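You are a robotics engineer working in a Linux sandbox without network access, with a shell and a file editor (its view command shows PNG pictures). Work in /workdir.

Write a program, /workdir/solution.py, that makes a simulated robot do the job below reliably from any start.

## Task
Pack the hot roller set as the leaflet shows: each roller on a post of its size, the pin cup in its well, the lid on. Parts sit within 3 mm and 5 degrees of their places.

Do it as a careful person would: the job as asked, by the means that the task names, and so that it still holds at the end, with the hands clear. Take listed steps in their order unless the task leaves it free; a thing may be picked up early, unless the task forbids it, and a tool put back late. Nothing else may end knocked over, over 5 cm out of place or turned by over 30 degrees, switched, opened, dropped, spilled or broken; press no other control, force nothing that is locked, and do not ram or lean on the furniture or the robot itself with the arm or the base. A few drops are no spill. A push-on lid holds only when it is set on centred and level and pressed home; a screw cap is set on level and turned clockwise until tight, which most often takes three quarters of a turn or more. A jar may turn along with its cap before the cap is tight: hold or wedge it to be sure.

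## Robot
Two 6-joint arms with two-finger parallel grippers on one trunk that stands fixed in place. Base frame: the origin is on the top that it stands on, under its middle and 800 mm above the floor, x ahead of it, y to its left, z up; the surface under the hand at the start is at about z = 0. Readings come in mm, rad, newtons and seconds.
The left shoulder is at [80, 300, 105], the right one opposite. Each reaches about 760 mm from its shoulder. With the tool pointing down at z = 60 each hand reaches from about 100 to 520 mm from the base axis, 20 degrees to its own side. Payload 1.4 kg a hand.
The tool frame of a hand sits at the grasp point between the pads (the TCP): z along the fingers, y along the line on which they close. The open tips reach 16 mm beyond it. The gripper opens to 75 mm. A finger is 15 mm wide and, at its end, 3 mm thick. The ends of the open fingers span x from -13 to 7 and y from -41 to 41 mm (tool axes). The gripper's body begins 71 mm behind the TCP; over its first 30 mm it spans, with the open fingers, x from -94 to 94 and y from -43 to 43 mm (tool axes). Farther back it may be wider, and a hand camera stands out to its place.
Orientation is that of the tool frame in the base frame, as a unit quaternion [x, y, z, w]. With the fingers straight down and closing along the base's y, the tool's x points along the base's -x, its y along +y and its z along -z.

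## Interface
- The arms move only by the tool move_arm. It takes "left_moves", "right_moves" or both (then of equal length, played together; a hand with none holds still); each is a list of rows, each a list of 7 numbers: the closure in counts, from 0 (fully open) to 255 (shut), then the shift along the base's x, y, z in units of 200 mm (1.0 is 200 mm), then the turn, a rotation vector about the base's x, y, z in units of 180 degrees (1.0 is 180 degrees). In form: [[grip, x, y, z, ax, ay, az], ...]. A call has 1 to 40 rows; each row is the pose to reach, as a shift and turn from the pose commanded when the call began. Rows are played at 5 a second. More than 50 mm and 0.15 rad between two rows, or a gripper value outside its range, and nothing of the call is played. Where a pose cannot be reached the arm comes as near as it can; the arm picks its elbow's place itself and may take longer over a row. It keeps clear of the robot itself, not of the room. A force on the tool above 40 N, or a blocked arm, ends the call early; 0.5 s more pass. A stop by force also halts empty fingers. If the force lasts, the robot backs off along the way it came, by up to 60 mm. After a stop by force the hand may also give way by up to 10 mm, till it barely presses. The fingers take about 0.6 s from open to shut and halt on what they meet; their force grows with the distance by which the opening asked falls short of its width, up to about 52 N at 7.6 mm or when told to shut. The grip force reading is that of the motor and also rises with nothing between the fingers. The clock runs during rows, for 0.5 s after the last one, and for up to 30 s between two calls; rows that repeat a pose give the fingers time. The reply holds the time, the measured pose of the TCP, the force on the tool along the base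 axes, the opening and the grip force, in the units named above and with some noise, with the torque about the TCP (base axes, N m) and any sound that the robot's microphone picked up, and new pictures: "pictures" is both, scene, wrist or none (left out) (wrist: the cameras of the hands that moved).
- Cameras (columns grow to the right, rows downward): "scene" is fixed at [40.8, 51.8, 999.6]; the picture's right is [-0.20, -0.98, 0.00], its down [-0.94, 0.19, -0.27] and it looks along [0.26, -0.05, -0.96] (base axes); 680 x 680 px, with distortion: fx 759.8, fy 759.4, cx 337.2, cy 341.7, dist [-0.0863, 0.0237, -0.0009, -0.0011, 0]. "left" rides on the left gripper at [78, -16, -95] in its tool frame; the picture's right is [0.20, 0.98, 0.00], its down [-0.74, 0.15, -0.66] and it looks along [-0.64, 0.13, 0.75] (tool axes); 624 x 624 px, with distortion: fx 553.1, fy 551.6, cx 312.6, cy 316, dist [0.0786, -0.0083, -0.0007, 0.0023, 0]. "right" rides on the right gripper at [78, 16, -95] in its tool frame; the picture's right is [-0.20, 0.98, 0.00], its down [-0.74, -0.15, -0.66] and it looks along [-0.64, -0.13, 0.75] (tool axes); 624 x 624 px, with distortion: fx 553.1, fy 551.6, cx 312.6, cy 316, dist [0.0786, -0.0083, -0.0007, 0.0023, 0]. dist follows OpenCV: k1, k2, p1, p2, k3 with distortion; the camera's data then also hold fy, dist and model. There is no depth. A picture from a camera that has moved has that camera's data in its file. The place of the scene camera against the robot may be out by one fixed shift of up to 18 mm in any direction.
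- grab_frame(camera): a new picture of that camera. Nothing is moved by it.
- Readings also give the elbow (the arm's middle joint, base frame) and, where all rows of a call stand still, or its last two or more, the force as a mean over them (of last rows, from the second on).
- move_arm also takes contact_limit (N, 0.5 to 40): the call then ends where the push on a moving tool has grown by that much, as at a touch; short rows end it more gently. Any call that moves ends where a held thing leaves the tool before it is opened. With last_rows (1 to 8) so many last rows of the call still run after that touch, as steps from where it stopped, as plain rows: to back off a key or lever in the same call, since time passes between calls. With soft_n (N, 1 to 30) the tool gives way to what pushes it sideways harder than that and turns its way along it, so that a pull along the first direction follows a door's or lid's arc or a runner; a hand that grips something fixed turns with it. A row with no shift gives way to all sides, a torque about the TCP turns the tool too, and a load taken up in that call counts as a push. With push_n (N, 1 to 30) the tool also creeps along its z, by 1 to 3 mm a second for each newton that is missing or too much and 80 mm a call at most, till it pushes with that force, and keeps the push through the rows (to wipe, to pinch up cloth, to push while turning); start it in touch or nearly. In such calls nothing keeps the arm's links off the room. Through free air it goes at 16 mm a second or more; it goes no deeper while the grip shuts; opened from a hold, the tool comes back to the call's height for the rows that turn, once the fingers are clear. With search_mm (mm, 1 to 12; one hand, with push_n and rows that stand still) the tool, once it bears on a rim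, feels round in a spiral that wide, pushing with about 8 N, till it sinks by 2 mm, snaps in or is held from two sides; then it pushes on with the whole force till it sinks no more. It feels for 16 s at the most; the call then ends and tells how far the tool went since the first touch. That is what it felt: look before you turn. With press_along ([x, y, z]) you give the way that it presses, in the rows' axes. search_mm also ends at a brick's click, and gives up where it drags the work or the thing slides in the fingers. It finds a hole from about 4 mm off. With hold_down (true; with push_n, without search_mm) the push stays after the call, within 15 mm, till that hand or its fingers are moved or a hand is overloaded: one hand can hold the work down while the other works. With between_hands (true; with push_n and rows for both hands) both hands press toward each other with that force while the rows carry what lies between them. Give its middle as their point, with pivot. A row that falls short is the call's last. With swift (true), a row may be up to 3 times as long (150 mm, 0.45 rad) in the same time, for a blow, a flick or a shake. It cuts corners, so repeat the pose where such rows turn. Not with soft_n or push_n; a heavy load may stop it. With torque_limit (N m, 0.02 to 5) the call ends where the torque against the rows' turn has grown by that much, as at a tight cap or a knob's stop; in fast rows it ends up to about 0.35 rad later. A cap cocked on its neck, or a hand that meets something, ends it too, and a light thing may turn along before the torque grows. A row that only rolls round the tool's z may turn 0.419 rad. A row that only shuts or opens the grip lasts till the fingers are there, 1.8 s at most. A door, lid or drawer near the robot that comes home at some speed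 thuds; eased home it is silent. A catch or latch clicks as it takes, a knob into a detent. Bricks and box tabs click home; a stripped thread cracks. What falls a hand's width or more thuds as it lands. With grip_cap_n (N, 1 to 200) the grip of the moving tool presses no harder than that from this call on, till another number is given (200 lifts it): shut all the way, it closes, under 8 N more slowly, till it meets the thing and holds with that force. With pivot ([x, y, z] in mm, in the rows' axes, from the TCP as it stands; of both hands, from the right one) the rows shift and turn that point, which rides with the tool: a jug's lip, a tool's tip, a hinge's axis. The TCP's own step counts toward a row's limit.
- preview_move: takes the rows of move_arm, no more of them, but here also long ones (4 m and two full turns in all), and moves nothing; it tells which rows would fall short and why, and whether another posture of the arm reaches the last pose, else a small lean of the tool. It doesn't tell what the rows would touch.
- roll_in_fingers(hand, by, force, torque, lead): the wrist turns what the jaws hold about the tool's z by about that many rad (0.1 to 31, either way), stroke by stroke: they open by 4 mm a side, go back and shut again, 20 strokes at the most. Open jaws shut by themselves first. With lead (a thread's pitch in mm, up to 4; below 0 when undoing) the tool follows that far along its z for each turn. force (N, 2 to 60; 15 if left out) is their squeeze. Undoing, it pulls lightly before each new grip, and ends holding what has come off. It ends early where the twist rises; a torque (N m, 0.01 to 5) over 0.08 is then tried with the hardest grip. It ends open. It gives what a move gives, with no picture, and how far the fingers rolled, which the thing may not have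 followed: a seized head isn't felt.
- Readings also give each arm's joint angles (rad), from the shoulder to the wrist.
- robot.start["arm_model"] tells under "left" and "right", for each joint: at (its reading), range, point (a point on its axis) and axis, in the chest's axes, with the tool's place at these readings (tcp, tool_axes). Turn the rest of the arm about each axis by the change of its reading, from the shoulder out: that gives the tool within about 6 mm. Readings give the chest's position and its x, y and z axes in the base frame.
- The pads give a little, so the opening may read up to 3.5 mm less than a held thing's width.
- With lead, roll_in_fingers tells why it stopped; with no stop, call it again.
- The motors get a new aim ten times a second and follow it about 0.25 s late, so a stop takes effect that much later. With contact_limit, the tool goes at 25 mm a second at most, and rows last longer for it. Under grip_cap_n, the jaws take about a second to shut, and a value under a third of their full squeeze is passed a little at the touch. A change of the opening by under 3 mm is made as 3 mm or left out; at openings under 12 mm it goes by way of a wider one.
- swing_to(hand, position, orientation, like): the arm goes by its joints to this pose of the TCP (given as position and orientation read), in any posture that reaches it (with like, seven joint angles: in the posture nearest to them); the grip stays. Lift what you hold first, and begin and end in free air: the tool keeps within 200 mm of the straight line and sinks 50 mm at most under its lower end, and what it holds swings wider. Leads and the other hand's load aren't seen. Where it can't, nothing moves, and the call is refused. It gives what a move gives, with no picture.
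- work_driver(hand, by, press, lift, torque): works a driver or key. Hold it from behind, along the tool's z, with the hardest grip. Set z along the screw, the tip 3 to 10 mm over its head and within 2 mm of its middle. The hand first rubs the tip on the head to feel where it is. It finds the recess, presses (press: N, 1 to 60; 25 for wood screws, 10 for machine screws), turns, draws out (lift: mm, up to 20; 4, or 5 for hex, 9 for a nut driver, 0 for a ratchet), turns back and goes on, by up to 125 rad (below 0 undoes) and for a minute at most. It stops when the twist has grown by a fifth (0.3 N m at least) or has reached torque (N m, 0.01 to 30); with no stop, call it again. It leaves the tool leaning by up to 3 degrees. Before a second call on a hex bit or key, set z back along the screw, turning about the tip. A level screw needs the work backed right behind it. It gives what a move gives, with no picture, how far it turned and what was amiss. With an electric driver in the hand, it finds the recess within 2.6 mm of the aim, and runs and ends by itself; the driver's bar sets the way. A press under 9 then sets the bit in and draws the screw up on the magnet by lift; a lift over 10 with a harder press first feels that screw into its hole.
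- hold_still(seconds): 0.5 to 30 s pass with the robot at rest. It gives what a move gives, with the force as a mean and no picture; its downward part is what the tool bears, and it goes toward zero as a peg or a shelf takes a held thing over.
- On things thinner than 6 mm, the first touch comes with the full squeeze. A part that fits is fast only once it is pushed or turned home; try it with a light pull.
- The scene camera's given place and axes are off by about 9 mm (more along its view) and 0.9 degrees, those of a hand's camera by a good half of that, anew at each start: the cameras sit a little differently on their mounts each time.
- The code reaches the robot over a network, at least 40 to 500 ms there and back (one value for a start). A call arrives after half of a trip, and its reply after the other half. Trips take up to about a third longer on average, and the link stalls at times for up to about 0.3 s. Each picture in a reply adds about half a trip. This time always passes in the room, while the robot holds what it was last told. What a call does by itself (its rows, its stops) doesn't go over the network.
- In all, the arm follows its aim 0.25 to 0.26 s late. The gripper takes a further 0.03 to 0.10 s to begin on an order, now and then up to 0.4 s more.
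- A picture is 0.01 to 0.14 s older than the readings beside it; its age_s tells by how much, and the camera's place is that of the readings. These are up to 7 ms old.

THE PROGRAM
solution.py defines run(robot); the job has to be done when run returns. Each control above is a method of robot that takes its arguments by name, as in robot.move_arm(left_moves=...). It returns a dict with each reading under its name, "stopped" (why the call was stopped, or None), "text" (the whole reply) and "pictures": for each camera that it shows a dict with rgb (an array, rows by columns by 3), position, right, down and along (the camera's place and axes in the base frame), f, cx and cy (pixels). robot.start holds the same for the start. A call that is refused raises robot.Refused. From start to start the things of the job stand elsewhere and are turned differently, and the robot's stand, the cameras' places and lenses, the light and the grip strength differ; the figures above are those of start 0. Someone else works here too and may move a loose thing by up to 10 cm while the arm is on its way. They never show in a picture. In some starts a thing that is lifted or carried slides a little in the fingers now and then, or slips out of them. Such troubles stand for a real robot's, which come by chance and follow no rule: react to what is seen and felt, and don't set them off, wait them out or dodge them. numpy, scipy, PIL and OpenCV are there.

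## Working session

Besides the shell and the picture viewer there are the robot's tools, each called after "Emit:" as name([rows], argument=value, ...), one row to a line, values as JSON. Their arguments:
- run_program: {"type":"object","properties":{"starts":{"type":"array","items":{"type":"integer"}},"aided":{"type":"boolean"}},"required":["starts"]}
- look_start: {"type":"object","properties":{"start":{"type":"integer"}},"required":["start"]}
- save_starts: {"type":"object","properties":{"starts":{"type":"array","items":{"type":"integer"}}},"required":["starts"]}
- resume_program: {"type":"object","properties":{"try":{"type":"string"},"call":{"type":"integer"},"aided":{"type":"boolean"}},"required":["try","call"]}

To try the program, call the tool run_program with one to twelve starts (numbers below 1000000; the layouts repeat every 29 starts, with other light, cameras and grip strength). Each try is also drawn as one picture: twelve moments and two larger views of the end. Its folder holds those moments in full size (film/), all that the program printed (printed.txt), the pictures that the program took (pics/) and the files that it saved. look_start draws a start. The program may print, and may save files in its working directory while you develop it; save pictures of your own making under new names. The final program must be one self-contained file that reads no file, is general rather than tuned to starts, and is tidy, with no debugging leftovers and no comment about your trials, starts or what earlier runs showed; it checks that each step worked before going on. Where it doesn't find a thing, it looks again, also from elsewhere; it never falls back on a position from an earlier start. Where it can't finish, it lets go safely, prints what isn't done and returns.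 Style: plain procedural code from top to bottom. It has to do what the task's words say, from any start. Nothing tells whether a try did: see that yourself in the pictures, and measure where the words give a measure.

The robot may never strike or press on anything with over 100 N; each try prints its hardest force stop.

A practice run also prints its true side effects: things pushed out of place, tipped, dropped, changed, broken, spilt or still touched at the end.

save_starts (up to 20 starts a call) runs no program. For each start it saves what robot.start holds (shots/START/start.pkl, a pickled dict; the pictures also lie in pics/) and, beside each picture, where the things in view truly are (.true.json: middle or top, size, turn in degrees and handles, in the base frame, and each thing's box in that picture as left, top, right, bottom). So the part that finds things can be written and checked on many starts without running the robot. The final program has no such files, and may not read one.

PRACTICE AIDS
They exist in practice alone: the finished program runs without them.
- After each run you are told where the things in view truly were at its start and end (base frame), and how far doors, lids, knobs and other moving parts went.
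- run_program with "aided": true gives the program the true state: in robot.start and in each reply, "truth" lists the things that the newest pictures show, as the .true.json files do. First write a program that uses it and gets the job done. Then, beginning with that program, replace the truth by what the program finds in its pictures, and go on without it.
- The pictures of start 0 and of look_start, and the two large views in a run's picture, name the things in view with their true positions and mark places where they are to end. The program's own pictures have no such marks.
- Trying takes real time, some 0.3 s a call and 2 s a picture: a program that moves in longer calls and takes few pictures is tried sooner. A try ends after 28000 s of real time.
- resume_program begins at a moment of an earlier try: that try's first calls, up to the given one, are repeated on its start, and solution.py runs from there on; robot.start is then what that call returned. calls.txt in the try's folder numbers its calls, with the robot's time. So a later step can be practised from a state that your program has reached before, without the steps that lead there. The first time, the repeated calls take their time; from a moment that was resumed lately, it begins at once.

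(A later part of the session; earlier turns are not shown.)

```bash
cd /workdir/dev; cat p2.py
```

```text
# ---------------------------------------------------------------------------- finding and following things

LEAST_SUPPORT = {"mat": 0.5, **dict.fromkeys(HANDS, 0.68)}
GOOD_PART = 95
CASE_ALLOWANCES = ((0.2, 0.05), (4, 1.5))


def is_true(view, name, match):
    """Whether a fit is good enough.  Colours count only for rollers and the cup, loose on the table or in glare."""
    if match is None or match.weakest < 0.38:
        return False
    if view.dazzled and name in THINGS:
        return match.support > 0.45 and (match.colour or 0) > 0.55
    by_colour = name not in PALE and not S.frames[name].parent and match.colour is not None
    return match.support > LEAST_SUPPORT.get(name, 0.55) and not (by_colour and match.colour < 0.25)


def is_sure(name, match):
    """Whether a fit is good enough for a thing that was not expected."""
    least = 0.66 if name == "lid" else 0.6
    return match is not None and match.count > 50 and match.support > least and (match.colour or 0) > 0.5


def allow(name, shift, turn):
    """Allow that a thing has moved: between the pads, over the table, leaning across the mat's edge, or any way."""
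    frame, T = S.frames[name], where(name)
    if frame.parent in HANDS:
        loosen(name, shift * np.array([1, 0.4, 1]), turn * np.array([0.4, 1, 0.4]), inverse(frame.pose))
    elif frame.parent is None:
        on_edge = name not in ("case", "mat", "lid") and abs(beyond_mat(T[None, :3, 3])[0]) < 40
        height, lean = min(shift, 3) * (0.8 if on_edge else 0.12), min(turn, 6 * DEG) * (1 if on_edge else 0.05)
        middle = carry(T, np.array([[0, 0, ROLLER_HEIGHT / 2 * is_lying(name)]]))[0]
        loosen(name, (shift, shift, height), (lean, lean, turn), inverse(T) @ pose(middle))
    else:
        loosen(name, shift, turn)


def lay(name, T, shift, turn):
    set_frame(name, None, T, 0, 0)
    allow(name, shift, turn)


def follow(view, name, *allowances):
    """Correct the filter by one thing, allowing ever more (shift, turn) till it fits.

    Gives True where it was seen, False where it is not in its place, None where too little of that is in sight.
    """
    before, verdict, to_beat = S.cov.copy(), None, 0
    for shift, turn in allowances or [(0, 0)]:
        allow(name, shift, turn * DEG)
        match = fit(view, name)
        if is_true(view, name, match) and match.support > to_beat:
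            correct(view.camera, name, match)
            return True
        verdict = False if match and match.count > GOOD_PART else verdict
        S.cov = before.copy()
        if name == "case":
            # A sliver of the case fits in many places: only a good part that fits clearly better shows a shift.
            if verdict is None:
                break
            to_beat = match.support + 0.1
    return verdict


def see_fingers(view, hand):
    """Learn how a hand's camera sits on its mount, from the fingers in its picture."""
    arm = S.arms[hand]
    arm.fingers_seen = arm.fingers_seen or bool(follow(view, hand))


def camera_for(hand, name):
    """The camera that can watch a hand's work on a thing."""
    return "scene" if hand in S.dazzled and name in PALE else hand


def picture(camera):
    return new_view(camera, S.robot.grab_frame(camera=camera)["pictures"][camera])


def at_rest():
    return [name for name in THINGS if name in S.frames and S.frames[name].parent not in HANDS]


def look(camera, skip=None):
    """Take a picture and set its camera by the things at rest, slivers last.  Notes what it shows of each."""
    view = picture(camera)
    if camera in HANDS and not held_by(camera):
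        see_fingers(view, camera)

    def lacking(name):
        seen = relation(view.camera, name)[0]
        return max(GOOD_PART - len(edges_in_sight(view, name, seen, blockers(view, name))[0]), 0)

    view.shows = {name: follow(view, name, *CASE_ALLOWANCES * (name == "case"))
                  for name in sorted(at_rest(), key=lacking) if name != skip}
    return view


def beyond_mat(points):
    """How far points lie outside the mat's edge; below zero on the mat."""
    if "mat" not in S.frames:
        return np.full(len(points), -100.0)
    return (np.abs(carry(inverse(where("mat")), points)[:, :2]) - MAT_HALF).max(1)


def table_spots(step, border=0):
    """A grid of points on the table and the mat."""
    x, y = np.meshgrid(*(np.arange(low - border, high + border + 1, step) for low, high in (TABLE_X, TABLE_Y)))
    spots = np.c_[x.ravel(), y.ravel(), 0 * x.ravel()].astype(float)
    spots[:, 2] = MAT_HEIGHT * (beyond_mat(spots) < 0)
    return spots


def stances(kind):
    """The ways a thing can rest, each with a step round the vertical and a colour found at some height."""
    if kind in SIZES:
        radius, colour = FLANGE_RADIUS[kind], ROLLER_COLOUR[kind]
        lying = pose((-ROLLER_HEIGHT / 2, 0, radius), (0, 90 * DEG, 0))
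        return [(np.eye(4), [0], colour, ROLLER_HEIGHT), (lying, range(0, 360, 15), colour, radius)]
    if kind == "cup":
        return [(np.eye(4), range(0, 180, 10), PURPLE, CUP_HEIGHT - 5)]
    if kind == "lid":
        return [(np.eye(4), range(0, 180, 4), TINTED, LID_HEIGHT)]
    return [(np.eye(4), range(0, 180, 8), WHITE, PLATE_TOP)]


def guesses(view, kind):
    """Poses on the table or the case at which the picture has a thing's colours, and the lid's rim too, the best first."""
    step = {"case": 9, "lid": 6}.get(kind, 3)
    spots, eye = table_spots(step, 40), where(view.camera)
    if "case" in S.frames and kind != "lid":
        spots[(np.abs(carry(inverse(where("case")), spots)[:, :2]) < PLATE_HALF).all(1), 2] += PLATE_TOP
    from_room = inverse(eye)
    blur = 0.4 * step * view.focal[0] * max(-eye[2, 2], 0.3) / eye[2, 3]
    maps, directions = (cv2.GaussianBlur(image, (0, 0), blur) for image in (view.colours, view.directions))
    found = []
    for stance, yaws, colour, height in stances(kind):
        chosen = spots[sample(maps, project(view, carry(from_room, spots + (0, 0, height))), colour) > 0.25]
        if not len(chosen):
            continue
        poses = np.array([pose(chosen, (0, 0, yaw * DEG)) @ stance for yaw in yaws])
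        scores = np.array([colour_match(view, from_room @ batch, skin(kind), maps) for batch in poses])
        if kind == "lid":
            edges = np.vstack(rim(0, LID_HEIGHT, LID_HALF, 20) + rim(0, HANDLE_TOP, HANDLE_HALF, 15))
            scores += 5 * np.array([edge_match(view, from_room @ batch, edges, directions) for batch in poses])
        best, scores = scores.argmax(0), scores.max(0)
        for _ in range(6):
            n = scores.argmax()
            if scores[n] < 0.4:
                break
            found.append((scores[n], poses[best[n], n]))
            scores[np.linalg.norm(chosen - chosen[n], axis=1) < 5 * step] = 0
    return [T for _, T in sorted(found, key=lambda item: -item[0])]


def is_taken(name, T):
    """Whether a thing at T would stand in another one."""
    here = (kind_of(name), T)
    others = [(kind_of(other), where(other)) for other in THINGS
              if other in S.frames and other not in (name, "mat") and S.frames[other].parent != name]
    return any(gaps(carry(A, BULK[a]), placed(OBSTACLES[b], B)).min() < -3.5
               for there in others for (a, A), (b, B) in ((here, there), (there, here)))


def find(view, names):
    """Search a picture for things whose place is not known, and take the best fits that do not clash."""
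    trials = []
    for kind in dict.fromkeys(kind_of(name) for name in names):
        name = next(name for name in names if kind_of(name) == kind)
        doubt = (8, 6 * DEG) if kind == "case" else (3, 7 * DEG)
        for T in guesses(view, kind):
            for turned in (T, T @ about("z", np.pi))[:1 + (kind == "case")]:
                lay(name, turned, *doubt)
                match = fit(view, name)
                if is_sure(name, match):
                    trials.append((match.support + 0.5 * match.colour, kind, turned, match))
                del S.frames[name]
    for _, kind, T, match in sorted(trials, key=lambda trial: -trial[0]):
        name = next((name for name in names if kind_of(name) == kind and name not in S.frames), None)
        if name and not is_taken(name, where(view.camera) @ match.pose):
            lay(name, T, 60, 30 * DEG)
            S.ends_known.discard(name)
            correct(view.camera, name, match)


def forget(name):
    """Give up a thing's place.  The search for it will begin there."""
    S.focus = where(name)[:3, 3] * (1, 1, 0)
    del S.frames[name]


def missing():
    return [name for name in THINGS if name not in S.frames and name != "mat"]


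def seats(kind):
    """The places in the case for a kind of thing, in the case's frame."""
    if kind in SIZES:
        return [pose((POST_X[kind], y, PLATE_TOP)) for y in POST_Y]
    return [pose((0, WELL_Y, PLATE_TOP)) if kind == "cup" else pose((0, 0, LID_SEAT), (0, 0, 90 * DEG))]


def sits_in(name, seat):
    if name not in S.frames or S.frames[name].parent != "case":
        return False
    miss = inverse(seat) @ S.frames[name].pose
    height, lean = (2.2, 1.3 * DEG) if name == "lid" else (3, 5 * DEG)
    return np.hypot(*miss[:2, 3]) < 4 and miss[2, 3] < height and miss[2, 2] > np.cos(lean)


def is_packed(name):
    return name in THINGS[2:] and any(sits_in(name, seat) for seat in seats(kind_of(name)))


def free_seats(kind):
    return [seat for seat in seats(kind) if not any(sits_in(name, seat) for name in THINGS if kind_of(name) == kind)]


def find_seated(view, name):
    for seat in free_seats(kind_of(name)):
        set_frame(name, "case", seat, 1, 1 * DEG)
        match = fit(view, name)
        if is_sure(name, match):
            correct(view.camera, name, match)
            return
        del S.frames[name]


def find_case(view):
    """Check the case against a picture, and search that for it where it is not in its place."""
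    known = S.frames.get("case")
    if known is None or follow(view, "case", *CASE_ALLOWANCES) is False:
        S.frames.pop("case", None)
        find(view, ["case"])
        if known and "case" not in S.frames:
            lay("case", known.pose, 3, 1 * DEG)
    if "case" in S.frames and "mat" not in S.frames:
        lay("mat", where("case"), 3, 0.5 * DEG)
        if not follow(view, "mat", (5, 1), (20, 3), (50, 6)):
            del S.frames["mat"]


def take_stock(view, strict=False):
    """Check the things at rest against a picture, and search it for those that are not in their places.

    A thing that is found nowhere else keeps its place, unless it is loose and the check is strict.
    """
    find_case(view)
    if "case" not in S.frames:
        return
    astray, covered = {}, "lid" in S.frames and S.frames["lid"].parent == "case"
    for name in at_rest()[1:]:
        packed = is_packed(name)
        if name == "mat" or (packed and covered):
            follow(view, name)
        elif follow(view, name, *([] if packed else [(1, 1), (5, 5)])) is False:
            if packed or not strict:
                astray[name] = S.frames[name]
            forget(name)
    find(view, missing())
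    for name in missing():
        if name in astray:
            set_frame(name, astray[name].parent, astray[name].pose, 1.5, 1 * DEG)
        elif kind_of(name) in map(kind_of, S.origins):
            find_seated(view, name)


# ---------------------------------------------------------------------------- room to move

def bulk(kind):
    """Points on a thing's outside."""
    if kind in SIZES:
        return np.vstack([ring(0, 0, z, FLANGE_RADIUS[kind], 8) for z in (0, 20, 41, 62)]
                         + [ring(0, 0, z, 0, 1) for z in (0, 31, 62)])[:, :3]
    half, top = {"cup": (CUP_HALF, CUP_HEIGHT), "lid": (LID_HALF, LID_HEIGHT), "case": ((85, 125), 36)}[kind]
    edges = box_edges((0, 0, top / 2), (*half, top / 2), top / 4)
    return np.vstack(edges)[:, :3]


def hand_points(width):
    """Points on the outside of a hand, in the tool frame."""
    corners = finger_corners(width)
    corners[:, 0, :, 2] = 15
    fingers = [corners[:, n] + share * (corners[:, n + 1] - corners[:, n])
               for n, count in ((0, 3), (1, 4)) for share in np.arange(count + n) / count]
    fingers = np.reshape(fingers, (-1, 4, 3))
    fingers = np.concatenate([fingers, (fingers[:, :2] + fingers[:, 2:]) / 2], 1).reshape(-1, 3)
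    return np.vstack([fingers, HAND_BODY])


def gaps(points, planes):
    """How far each point is at least from all the solids; below zero inside one."""
    flat = np.c_[points.reshape(-1, 3), np.ones(points.size // 3)].T.astype(np.float32)
    nearest = np.min([(solid.astype(np.float32) @ flat).max(0) for solid in planes], 0)
    return nearest.reshape(points.shape[:-1])


def robot_body(*hands):
    """The solids of the camera's pole and of some arms' feet."""
    feet = [placed([column(62, 0, 230), block((36, 104), 0, 16)], pose(S.arms[hand].base)) for hand in hands]
    return np.concatenate([[column(52, 0, 30, *POLE[0, :2])], rod(*POLE, 60), *feet])


def obstacles(*without):
    """The solids in the room: the table, the robot's body, the leaflet behind the mat, the things at rest."""
    parts = [[block((2000, 2000), -100, 0)], robot_body(*HANDS)]
    if "mat" in S.frames:
        behind = where("mat") if where("mat")[0, 0] > 0 else where("mat") @ about("z", np.pi)
        parts.append(placed([block((100, 260), -40, 290)], behind @ pose((162, 0, 0), (0, 0.3, 0)) @ pose((100, 0, 0))))
    parts += [placed(OBSTACLES[kind_of(name)], where(name)) for name in at_rest() if name not in without]
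    return np.concatenate(parts)


def held_by(hand):
    return next((name for name in THINGS if name in S.frames and S.frames[name].parent == hand), None)


def grip_width(name, hold=None):
    """A thing's width between the pads, for a tool pose in its frame or else as it is held."""
    kind, hold = kind_of(name), inverse(S.frames[name].pose) if hold is None else hold
    if kind == "cup":
        return 2 * CUP_HALF[int(abs(hold[1, 1]) > 0.7)]
    return 2 * (HANDLE_HALF[1] if kind == "lid" else FLANGE_RADIUS[kind])


def has_lost(hand):
    return held_by(hand) and S.arms[hand].width < grip_width(held_by(hand)) - 7


def moving_points(hand):
    """Points on a hand and on what it holds, in the tool frame."""
    points, name = hand_points(max(S.arms[hand].width, S.arms[hand].opening)), held_by(hand)
    return np.vstack([points, carry(S.frames[name].pose, BULK[kind_of(name)])]) if name else points


POLE = np.array([(-25.0, 0, 30), (-150, 0, 470)])
BULK = {kind: bulk(kind) for kind in (*SIZES, "cup", "lid", "case")}
OBSTACLES = {**SOLIDS, **{size: [column(FLANGE_RADIUS[size], 0, ROLLER_HEIGHT)] for size in SIZES}}
OBSTACLES["case"] = [block((85, 125), 0, 36), *SOLIDS["case"][1:3],
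                     *(column(POST_RADIUS[size], 40, POST_TOP, x, y) for size, x in POST_X.items() for y in POST_Y)]
OBSTACLES["mat"] = [block(MAT_HALF, -MAT_HEIGHT, 0)]
HAND_SPHERES = np.array([(93, 0, -113, 54), (-20, 0, -83, 113), (0, 45, 0, 52), (0, -45, 0, 52)], float)
< truncated lines 345-349 >
...------------------------- moving

def joints_now(hand):
    return true_joints(S.arms[hand], S.arms[hand].q)


def joints_for(hand, T):
    return backward(S.arms[hand], inverse(where(hand + " base")) @ T @ inverse(S.frames[hand].pose))


def tools_at(hand, path):
    return where(hand + " base") @ forward(S.arms[hand], np.array(path))[0] @ S.frames[hand].pose


def from_link(points, a, b):
    """Distances of points from the stretch between a and b."""
    along = np.clip(((points - a) * (b - a)).sum(-1) / ((b - a) ** 2).sum(-1), 0, 1)
    return np.linalg.norm(points - a - along[..., None] * (b - a), axis=-1)


def leeway(hand, q):
    """How far an arm is from its joints' stops, from full stretch, from itself and from the pole; -1 out of reach."""
    arm = S.arms[hand]
    low = np.maximum(arm.limits[:, 0] + np.maximum(arm.offsets, 0), [-9, -9, 0.5, -9, -9, -9])
    high = arm.limits[:, 1] + np.minimum(arm.offsets, 0)
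    tool, _, points = forward(arm, np.nan_to_num(q - arm.offsets))
    centres, shoulder, elbow = carry(tool, HAND_SPHERES[:, :3]), points[1, ..., None, :], points[2, ..., None, :]
    room = np.minimum(from_link(centres, shoulder, elbow), from_link(centres, shoulder, shoulder * (1, 1, 0)))
    inward = -np.sign(arm.base[1] * arm.axes[0, 2]) * q[..., :1]
    margins = np.concatenate([q - low, high - q, (room - HAND_SPHERES[:, 3]) / 130, 106 * DEG - inward], -1)
    return np.nan_to_num(margins.min(-1), nan=-1)


def tool_pose(position, heading, pitch):
    """The tool with its fingers down, their tips swung forward by pitch, facing along heading."""
    return pose(position) @ about("z", heading) @ about("y", np.pi - pitch)


def heading_to(hand, point):
    return np.arctan2(*(np.asarray(point)[:2] - S.arms[hand].base[:2])[::-1])


def raised(T, height):
    return pose((0, 0, height)) @ T


def rows(hand, aims):
    """The rows that aim an arm at these joint readings, as a call's argument."""
    arm = S.arms[hand]
    first, tools = forward(arm, arm.aim)[0], forward(arm, np.array(aims))[0]
    table = np.c_[np.full(len(aims), 255 * (1 - arm.opening / FULL_OPENING)), (tools[:, :3, 3] - first[:3, 3]) / 200,
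                  Rotation.from_matrix(tools[:, :3, :3] @ first[:3, :3].T).as_rotvec() / np.pi]
    return {hand + "_moves": table.tolist()}


def is_allowed(hand, goal):
    """Ask the robot whether its own body lets the tool go straight to a pose."""
    arm, path = S.arms[hand], straight(hand, goal, 10)
    aims = path + arm.q - joints_now(hand) + arm.sag
    return np.isfinite(path).all() and "fall short" not in S.robot.preview_move(**rows(hand, aims))["text"]


def play(hand, path, pressing=False, **options):
    """Run through joint angles, one a row.

    A joint that is to move is aimed past its goal by its dead band.  All others, and at the end
    all joints unless pressing, are aimed at the middle of the band, where friction holds them still.
    """
    arm = S.arms[hand]
    last, way, aims = joints_now(hand), np.zeros(6), []
    shift = arm.q - last + arm.sag
    for q in path:
        moving = np.abs(q - last) > 0.03 * DEG
        way, last = np.where(moving, np.sign(q - last), way), np.where(moving, q, last)
        lash = np.where(way != 0, way * BACKLASH - arm.lash, 0)
        aims.append(last + shift + lash + way * DEAD_BAND)
    centred = aims[-1] - way * DEAD_BAND
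    aims += [aims[-1], aims[-1] if pressing else centred]
    before, reply = arm.q, S.robot.move_arm(**rows(hand, aims), **options)
    trouble = reply["stopped"] or ("out of reach" if "out of reach" in reply["text"] else None)
    arm.aim, arm.parked = None if trouble else aims[-1], None
    take_readings(reply)
    if trouble:
        raise Setback(trouble)
    if not pressing:
        if np.linalg.norm((where(hand) - tools_at(hand, last))[:3, 3]) > 16:
            raise Setback(f"something is in the way of the {hand} hand")
        driven = (way != 0) & (np.abs(arm.q - before) > 0.15 * DEG)
        arm.sag = np.clip(arm.sag + 0.25 * driven * (centred - arm.sag - arm.q), -1.5 * DEG, 1.5 * DEG)
    if has_lost(hand):
        raise Setback(f"the {held_by(hand)} has left the fingers")


def between(hand, a, b, step):
    """Joint angles from a, left out, to b, so that the tool goes about `step` a row at most."""
    A, B = (forward(S.arms[hand], q)[0] for q in (a, b))
    way = max(np.linalg.norm(B[:3, 3] - A[:3, 3]), np.abs(b - a)[0] * np.hypot(*A[:2, 3]),
              np.abs(b - a)[0] * np.hypot(*B[:2, 3]), 330 * np.linalg.norm(to_twist(inverse(A) @ B)[3:]))
    return list(np.linspace(a, b, int(way / step) + 2)[1:])


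def straight(hand, goal, step):
    """Joint angles along the straight line to a tool pose."""
    start = where(hand)
    twist = to_twist(inverse(start) @ goal)
    count = int(max(np.linalg.norm(twist[:3]), 200 * np.linalg.norm(twist[3:])) / step) + 1
    return joints_for(hand, start @ from_twist(np.linspace(0 * twist, twist, count + 1)[1:]))


def glide(hand, goal, step=8, **options):
    path = straight(hand, goal, step)
    if leeway(hand, path).min() < 0:
        raise Setback("out of reach")
    play(hand, path, **options)


def settle(hand, goal, tolerance, point=None, levers=(30, 30, 30)):
    """Close in on a tool pose in free air, each time by those few joints that promise the least error.

    The error is taken at a point of the room, most of all across; turns count by their levers.
    """
    point = goal[:3, 3] if point is None else point
    weights = np.r_[1, 1, 0.3, levers]
    for _ in range(8):
        q = joints_now(hand)
        tools = tools_at(hand, q + np.vstack([np.zeros(6), 1e-3 * np.eye(6)]))
        errors = weights * np.array([to_twist(pose(-point) @ T @ inverse(goal) @ pose(point)) for T in tools])
        error, slopes = errors[0], (errors[1:] - errors[0]).T / 1e-3
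        if np.linalg.norm(error) < tolerance:
            return
        options = []
        for chosen in (np.arange(1, 64)[:, None] >> np.arange(6)) & 1:
            step = -np.linalg.lstsq(slopes * chosen, error, rcond=1e-6)[0]
            left = np.linalg.norm(error + slopes @ step)
            options.append((left > 0.7 * tolerance, left ** 2 + np.sum((slopes * chosen * SCATTER) ** 2), step))
        play(hand, between(hand, q, q + min(options, key=lambda option: option[:2])[2], 8))


def climb(hand, q, points, height):
    """Joint angles that take the points up to a height: straight up, then by the shoulder alone."""
    path = []
    T = tools_at(hand, [q])[0]
    while (lacking := height - carry(T, points)[:, 2].min()) > 1 and len(path) < 16:
        up = joints_for(hand, raised(T, min(lacking, 18)))
        q = up if leeway(hand, up) > 0.06 else q - (0, min(lacking, 18) / 450, 0, 0, 0, 0)
        T = tools_at(hand, [q])[0]
        path.append(q)
    return path


def safe_height():
    """A height above everything on the table."""
    tops = [where(name)[2, 3] + (HANDLE_TOP if name == "lid" else ROLLER_HEIGHT) for name in at_rest()]
    return max([MAT_HEIGHT + HANDLE_TOP, *tops]) + 16


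def route(hand, goal):
    """Joint angles to a tool pose: directly where that is free, else up, over all things and down."""
    start, end = joints_now(hand), joints_for(hand, goal)
    points, solids_about, height = moving_points(hand), obstacles(), safe_height()

    def room(path):
        return gaps(carry(tools_at(hand, path), points), solids_about).min()

    direct = between(hand, start, end, 8)
    if room(direct) > min(20, max(room([start, end]) - 1, 3)) and leeway(hand, np.array(direct)).min() > 0:
        return between(hand, start, end, 25)
    up, down = ([q, *climb(hand, q, points, height)] for q in (start, end))
    crossings = []
    for corner in (None, np.r_[up[-1][0], down[-1][1:]], np.r_[down[-1][0], up[-1][1:]]):
        stops = [up[-1], down[-1]] if corner is None else [up[-1], corner, down[-1]]
        way = [q for a, b in zip(stops, stops[1:]) for q in between(hand, a, b, 28)]
        crossings.append([[q, *climb(hand, q, points, height - 3)][-1] for q in way])
    return [*up[1:], *max(crossings, key=lambda way: min(room(way), 12)), *down[-2::-1]]


def travel(hand, goal):
    if leeway(hand, joints_for(hand, goal)) < 0:
        raise Setback("out of reach")
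    path, rest = [joints_now(hand)], route(hand, goal)
    for q in rest:
        path += between(hand, path[-1], q, 33)
    for first in range(1, len(path), 30):
        play(hand, path[first:first + 30])


def grip(hand, opening, force=None):
    S.arms[hand].opening = min(opening, FULL_OPENING)
    options = {"grip_cap_n": force} if force else {}
    play(hand, [joints_now(hand)] * (5 if force else 1), **options)


def park(hand, degrees=70):
    """Swing an arm away to its own side, with the upper arm upright."""
    arm = S.arms[hand]
    if arm.parked != degrees:
        heading = np.sign(arm.base[1]) * degrees * DEG
        travel(hand, tool_pose(arm.base + (310 * np.cos(heading), 310 * np.sin(heading), 180), heading, 15 * DEG))
        arm.parked = degrees


def other(hand):
    return HANDS[hand == "left"]


def viewpoint(hand, target, turn=0.0):
    """A tool pose from which the hand's camera sees a point, or None."""
    heading = heading_to(hand, target) + turn
    points, solids_about = moving_points(hand), obstacles()
    for pitch in np.array([10, 0, 20, -10, 30, -20, 40]) * DEG:
        for height in (190, 160):
            eye = carry(tool_pose((0, 0, height), heading, pitch), S.frames[hand + " camera"].pose[None, :3, 3])[0]
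            back = (eye[2] - target[2]) * np.tan(pitch + 26 * DEG) * np.array([np.cos(heading), np.sin(heading)])
            T = tool_pose((*(target[:2] - back - eye[:2]), height), heading, pitch)
            if leeway(hand, joints_for(hand, T)) > 0.14 and gaps(carry(T, points), solids_about).min() > 25:
                return T
    return None


def overview(hand, target, side):
    """A tool pose from which the hand's camera looks down on a point from about a side, and how awkward that is."""
    around, slant, spin, nearer = S.rng.uniform(0, (2 * np.pi, 1, 2 * np.pi, 100), (20000, 4)).T
    eyes = (pose(target) @ about("z", around) @ about("y", np.pi - slant) @ about("z", spin)
            @ pose(np.outer(nearer - 390, UP)) @ about("x", -12 * DEG))
    tools = eyes @ inverse(S.frames[hand + " camera"].pose)
    q = joints_for(hand, tools)
    cost = ((unit(eyes[:, :3, 3] - target) - unit(side)) ** 2).sum(1) / 0.3 ** 2 + (nearer / 35) ** 2
    cost += ((q[:, 4] - UPRIGHT[4]) / 0.6) ** 2 + (q[:, 5] / 1.6) ** 2
    fair = np.flatnonzero(leeway(hand, q) > 0.14)
    points, solids_about = moving_points(hand), obstacles()
    for n in fair[np.argsort(cost[fair])]:
        moved = carry(tools[n], points)
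        if moved[:, 2].min() > safe_height() and moved[:, 0].max() < TABLE_X[1] and gaps(moved, solids_about).min() > 30:
            return cost[n] + 2 * bool(S.arms[hand].parked), hand, tools[n]
    return np.inf, hand, None


def go_over(target, hands=HANDS, side=UP):
    """Bring the camera that gets there best over a point.  Gives its hand, or None."""
    options = [overview(hand, target, side) for hand in hands if hand not in S.dazzled]
    _, hand, T = min(options, key=lambda option: option[0], default=(None,) * 3)
    if T is None:
        return None
    park(other(hand))
    travel(hand, T)
    if not held_by(hand) and S.arms[hand].opening < FULL_OPENING:
        grip(hand, FULL_OPENING)
    return hand


def look_down(target, hands=HANDS):
    """Take stock of what lies round a point.  Gives the picture, or None."""
    hand = go_over(target, hands)
    if hand is None:
        return None
    view = picture(hand)
    if not held_by(hand):
        see_fingers(view, hand)
    take_stock(view, strict=S.arms[hand].calibrated)
    return view


def sweep(done, hands=HANDS):
    """Look down on the table part by part, outward from the focus, until done() or all of it has been seen."""
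    spots = table_spots(30) + (0, 0, 30)
    near = np.linalg.norm(spots[:, None] - spots, axis=2) < 110
    unseen = gaps(spots, obstacles(*THINGS)) > 0
    while unseen.any() and not done():
        worth = unseen * np.exp(-np.linalg.norm((spots - S.focus) * (1, 0.6, 0), axis=1) / 130)
        best = np.argmax((near @ worth) * unseen)
        view = look_down(spots[best], hands)
        unseen[np.linalg.norm(spots - spots[best], axis=1) < 65] = False
        if view:
            points = carry(inverse(where(view.camera)), spots)
            inside = (np.abs(project(view, points) - view.size / 2) < 0.42 * view.size).all(1)
            arms = np.concatenate([arm_solids(hand) for hand in HANDS]) @ where(view.camera)
            unseen[inside & ~hidden(points, arms, 4)] = False
    return done()


def calibrate(hand):
    """Learn an arm's errors from three postures that differ much: by the case or, if dazzled, by the rollers."""
    arm, marks = S.arms[hand], [("case", y) for y in (0, 80, -80)]
    if hand in S.dazzled:
        marks = [(name, 0) for name in ROLLERS]
    park(other(hand))
    views = [viewpoint(hand, carry(where(name), np.array([[0, y, PLATE_TOP]]))[0], turn * DEG)
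             for name, y in marks for turn in (0, 35, -35)]
    views, visited, seen = [T for T in views if T is not None], [], 0
    while views and seen < 3:
        apart = [min((np.linalg.norm(joints_for(hand, T) - q) for q in visited), default=0) for T in views]
        travel(hand, views.pop(int(np.argmax(apart))))
        visited.append(joints_now(hand))
        shows = look(hand).shows
        shown = [shows[name] for name, _ in marks]
        if shown.count(False) > shown.count(True):
            doubt_arm(hand, 0.7)
            seen = 0
        else:
            seen += shown.count(True) > 1
    if seen < 2 or not arm.fingers_seen:
        raise Setback(f"the {hand} hand's camera does not find the set and the fingers")
    arm.calibrated = True


def is_lying(name):
    return abs(where(name)[2, 2]) < 0.5


def tell_ends(name):
    """Look at both ends of a fallen roller.  The closed one is that which shows more of the roller's colour."""
    kind, upended = kind_of(name), pose((0, 0, ROLLER_HEIGHT), (np.pi, 0, 0))
    disc, shown = patch([ring(0, 0, ROLLER_HEIGHT, DISC_RADIUS[kind] / 2, 12)], UP, ROLLER_COLOUR[kind]), []
    for end in (np.eye(4), upended):
        T = where(name) @ end
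        hand = go_over(T[:3, 3] + ROLLER_HEIGHT * T[:3, 2], side=T[:3, 2] + UP)
        view = hand and look(hand, skip=name)
        if view and follow(view, name, (1.5, 1.5), (7, 6)):
            seen = relation(view.camera, name)[0] @ end
            if unit(seen[:3, 3] + ROLLER_HEIGHT * seen[:3, 2]) @ seen[:3, 2] < -0.25:
                shown.append(colour_match(view, seen[None], disc, view.colours)[0])
                continue
        shown.append(0.4)
    if shown[1] > shown[0]:
        lay(name, where(name) @ upended, 2, 2 * DEG)
    S.ends_known.add(name)
```

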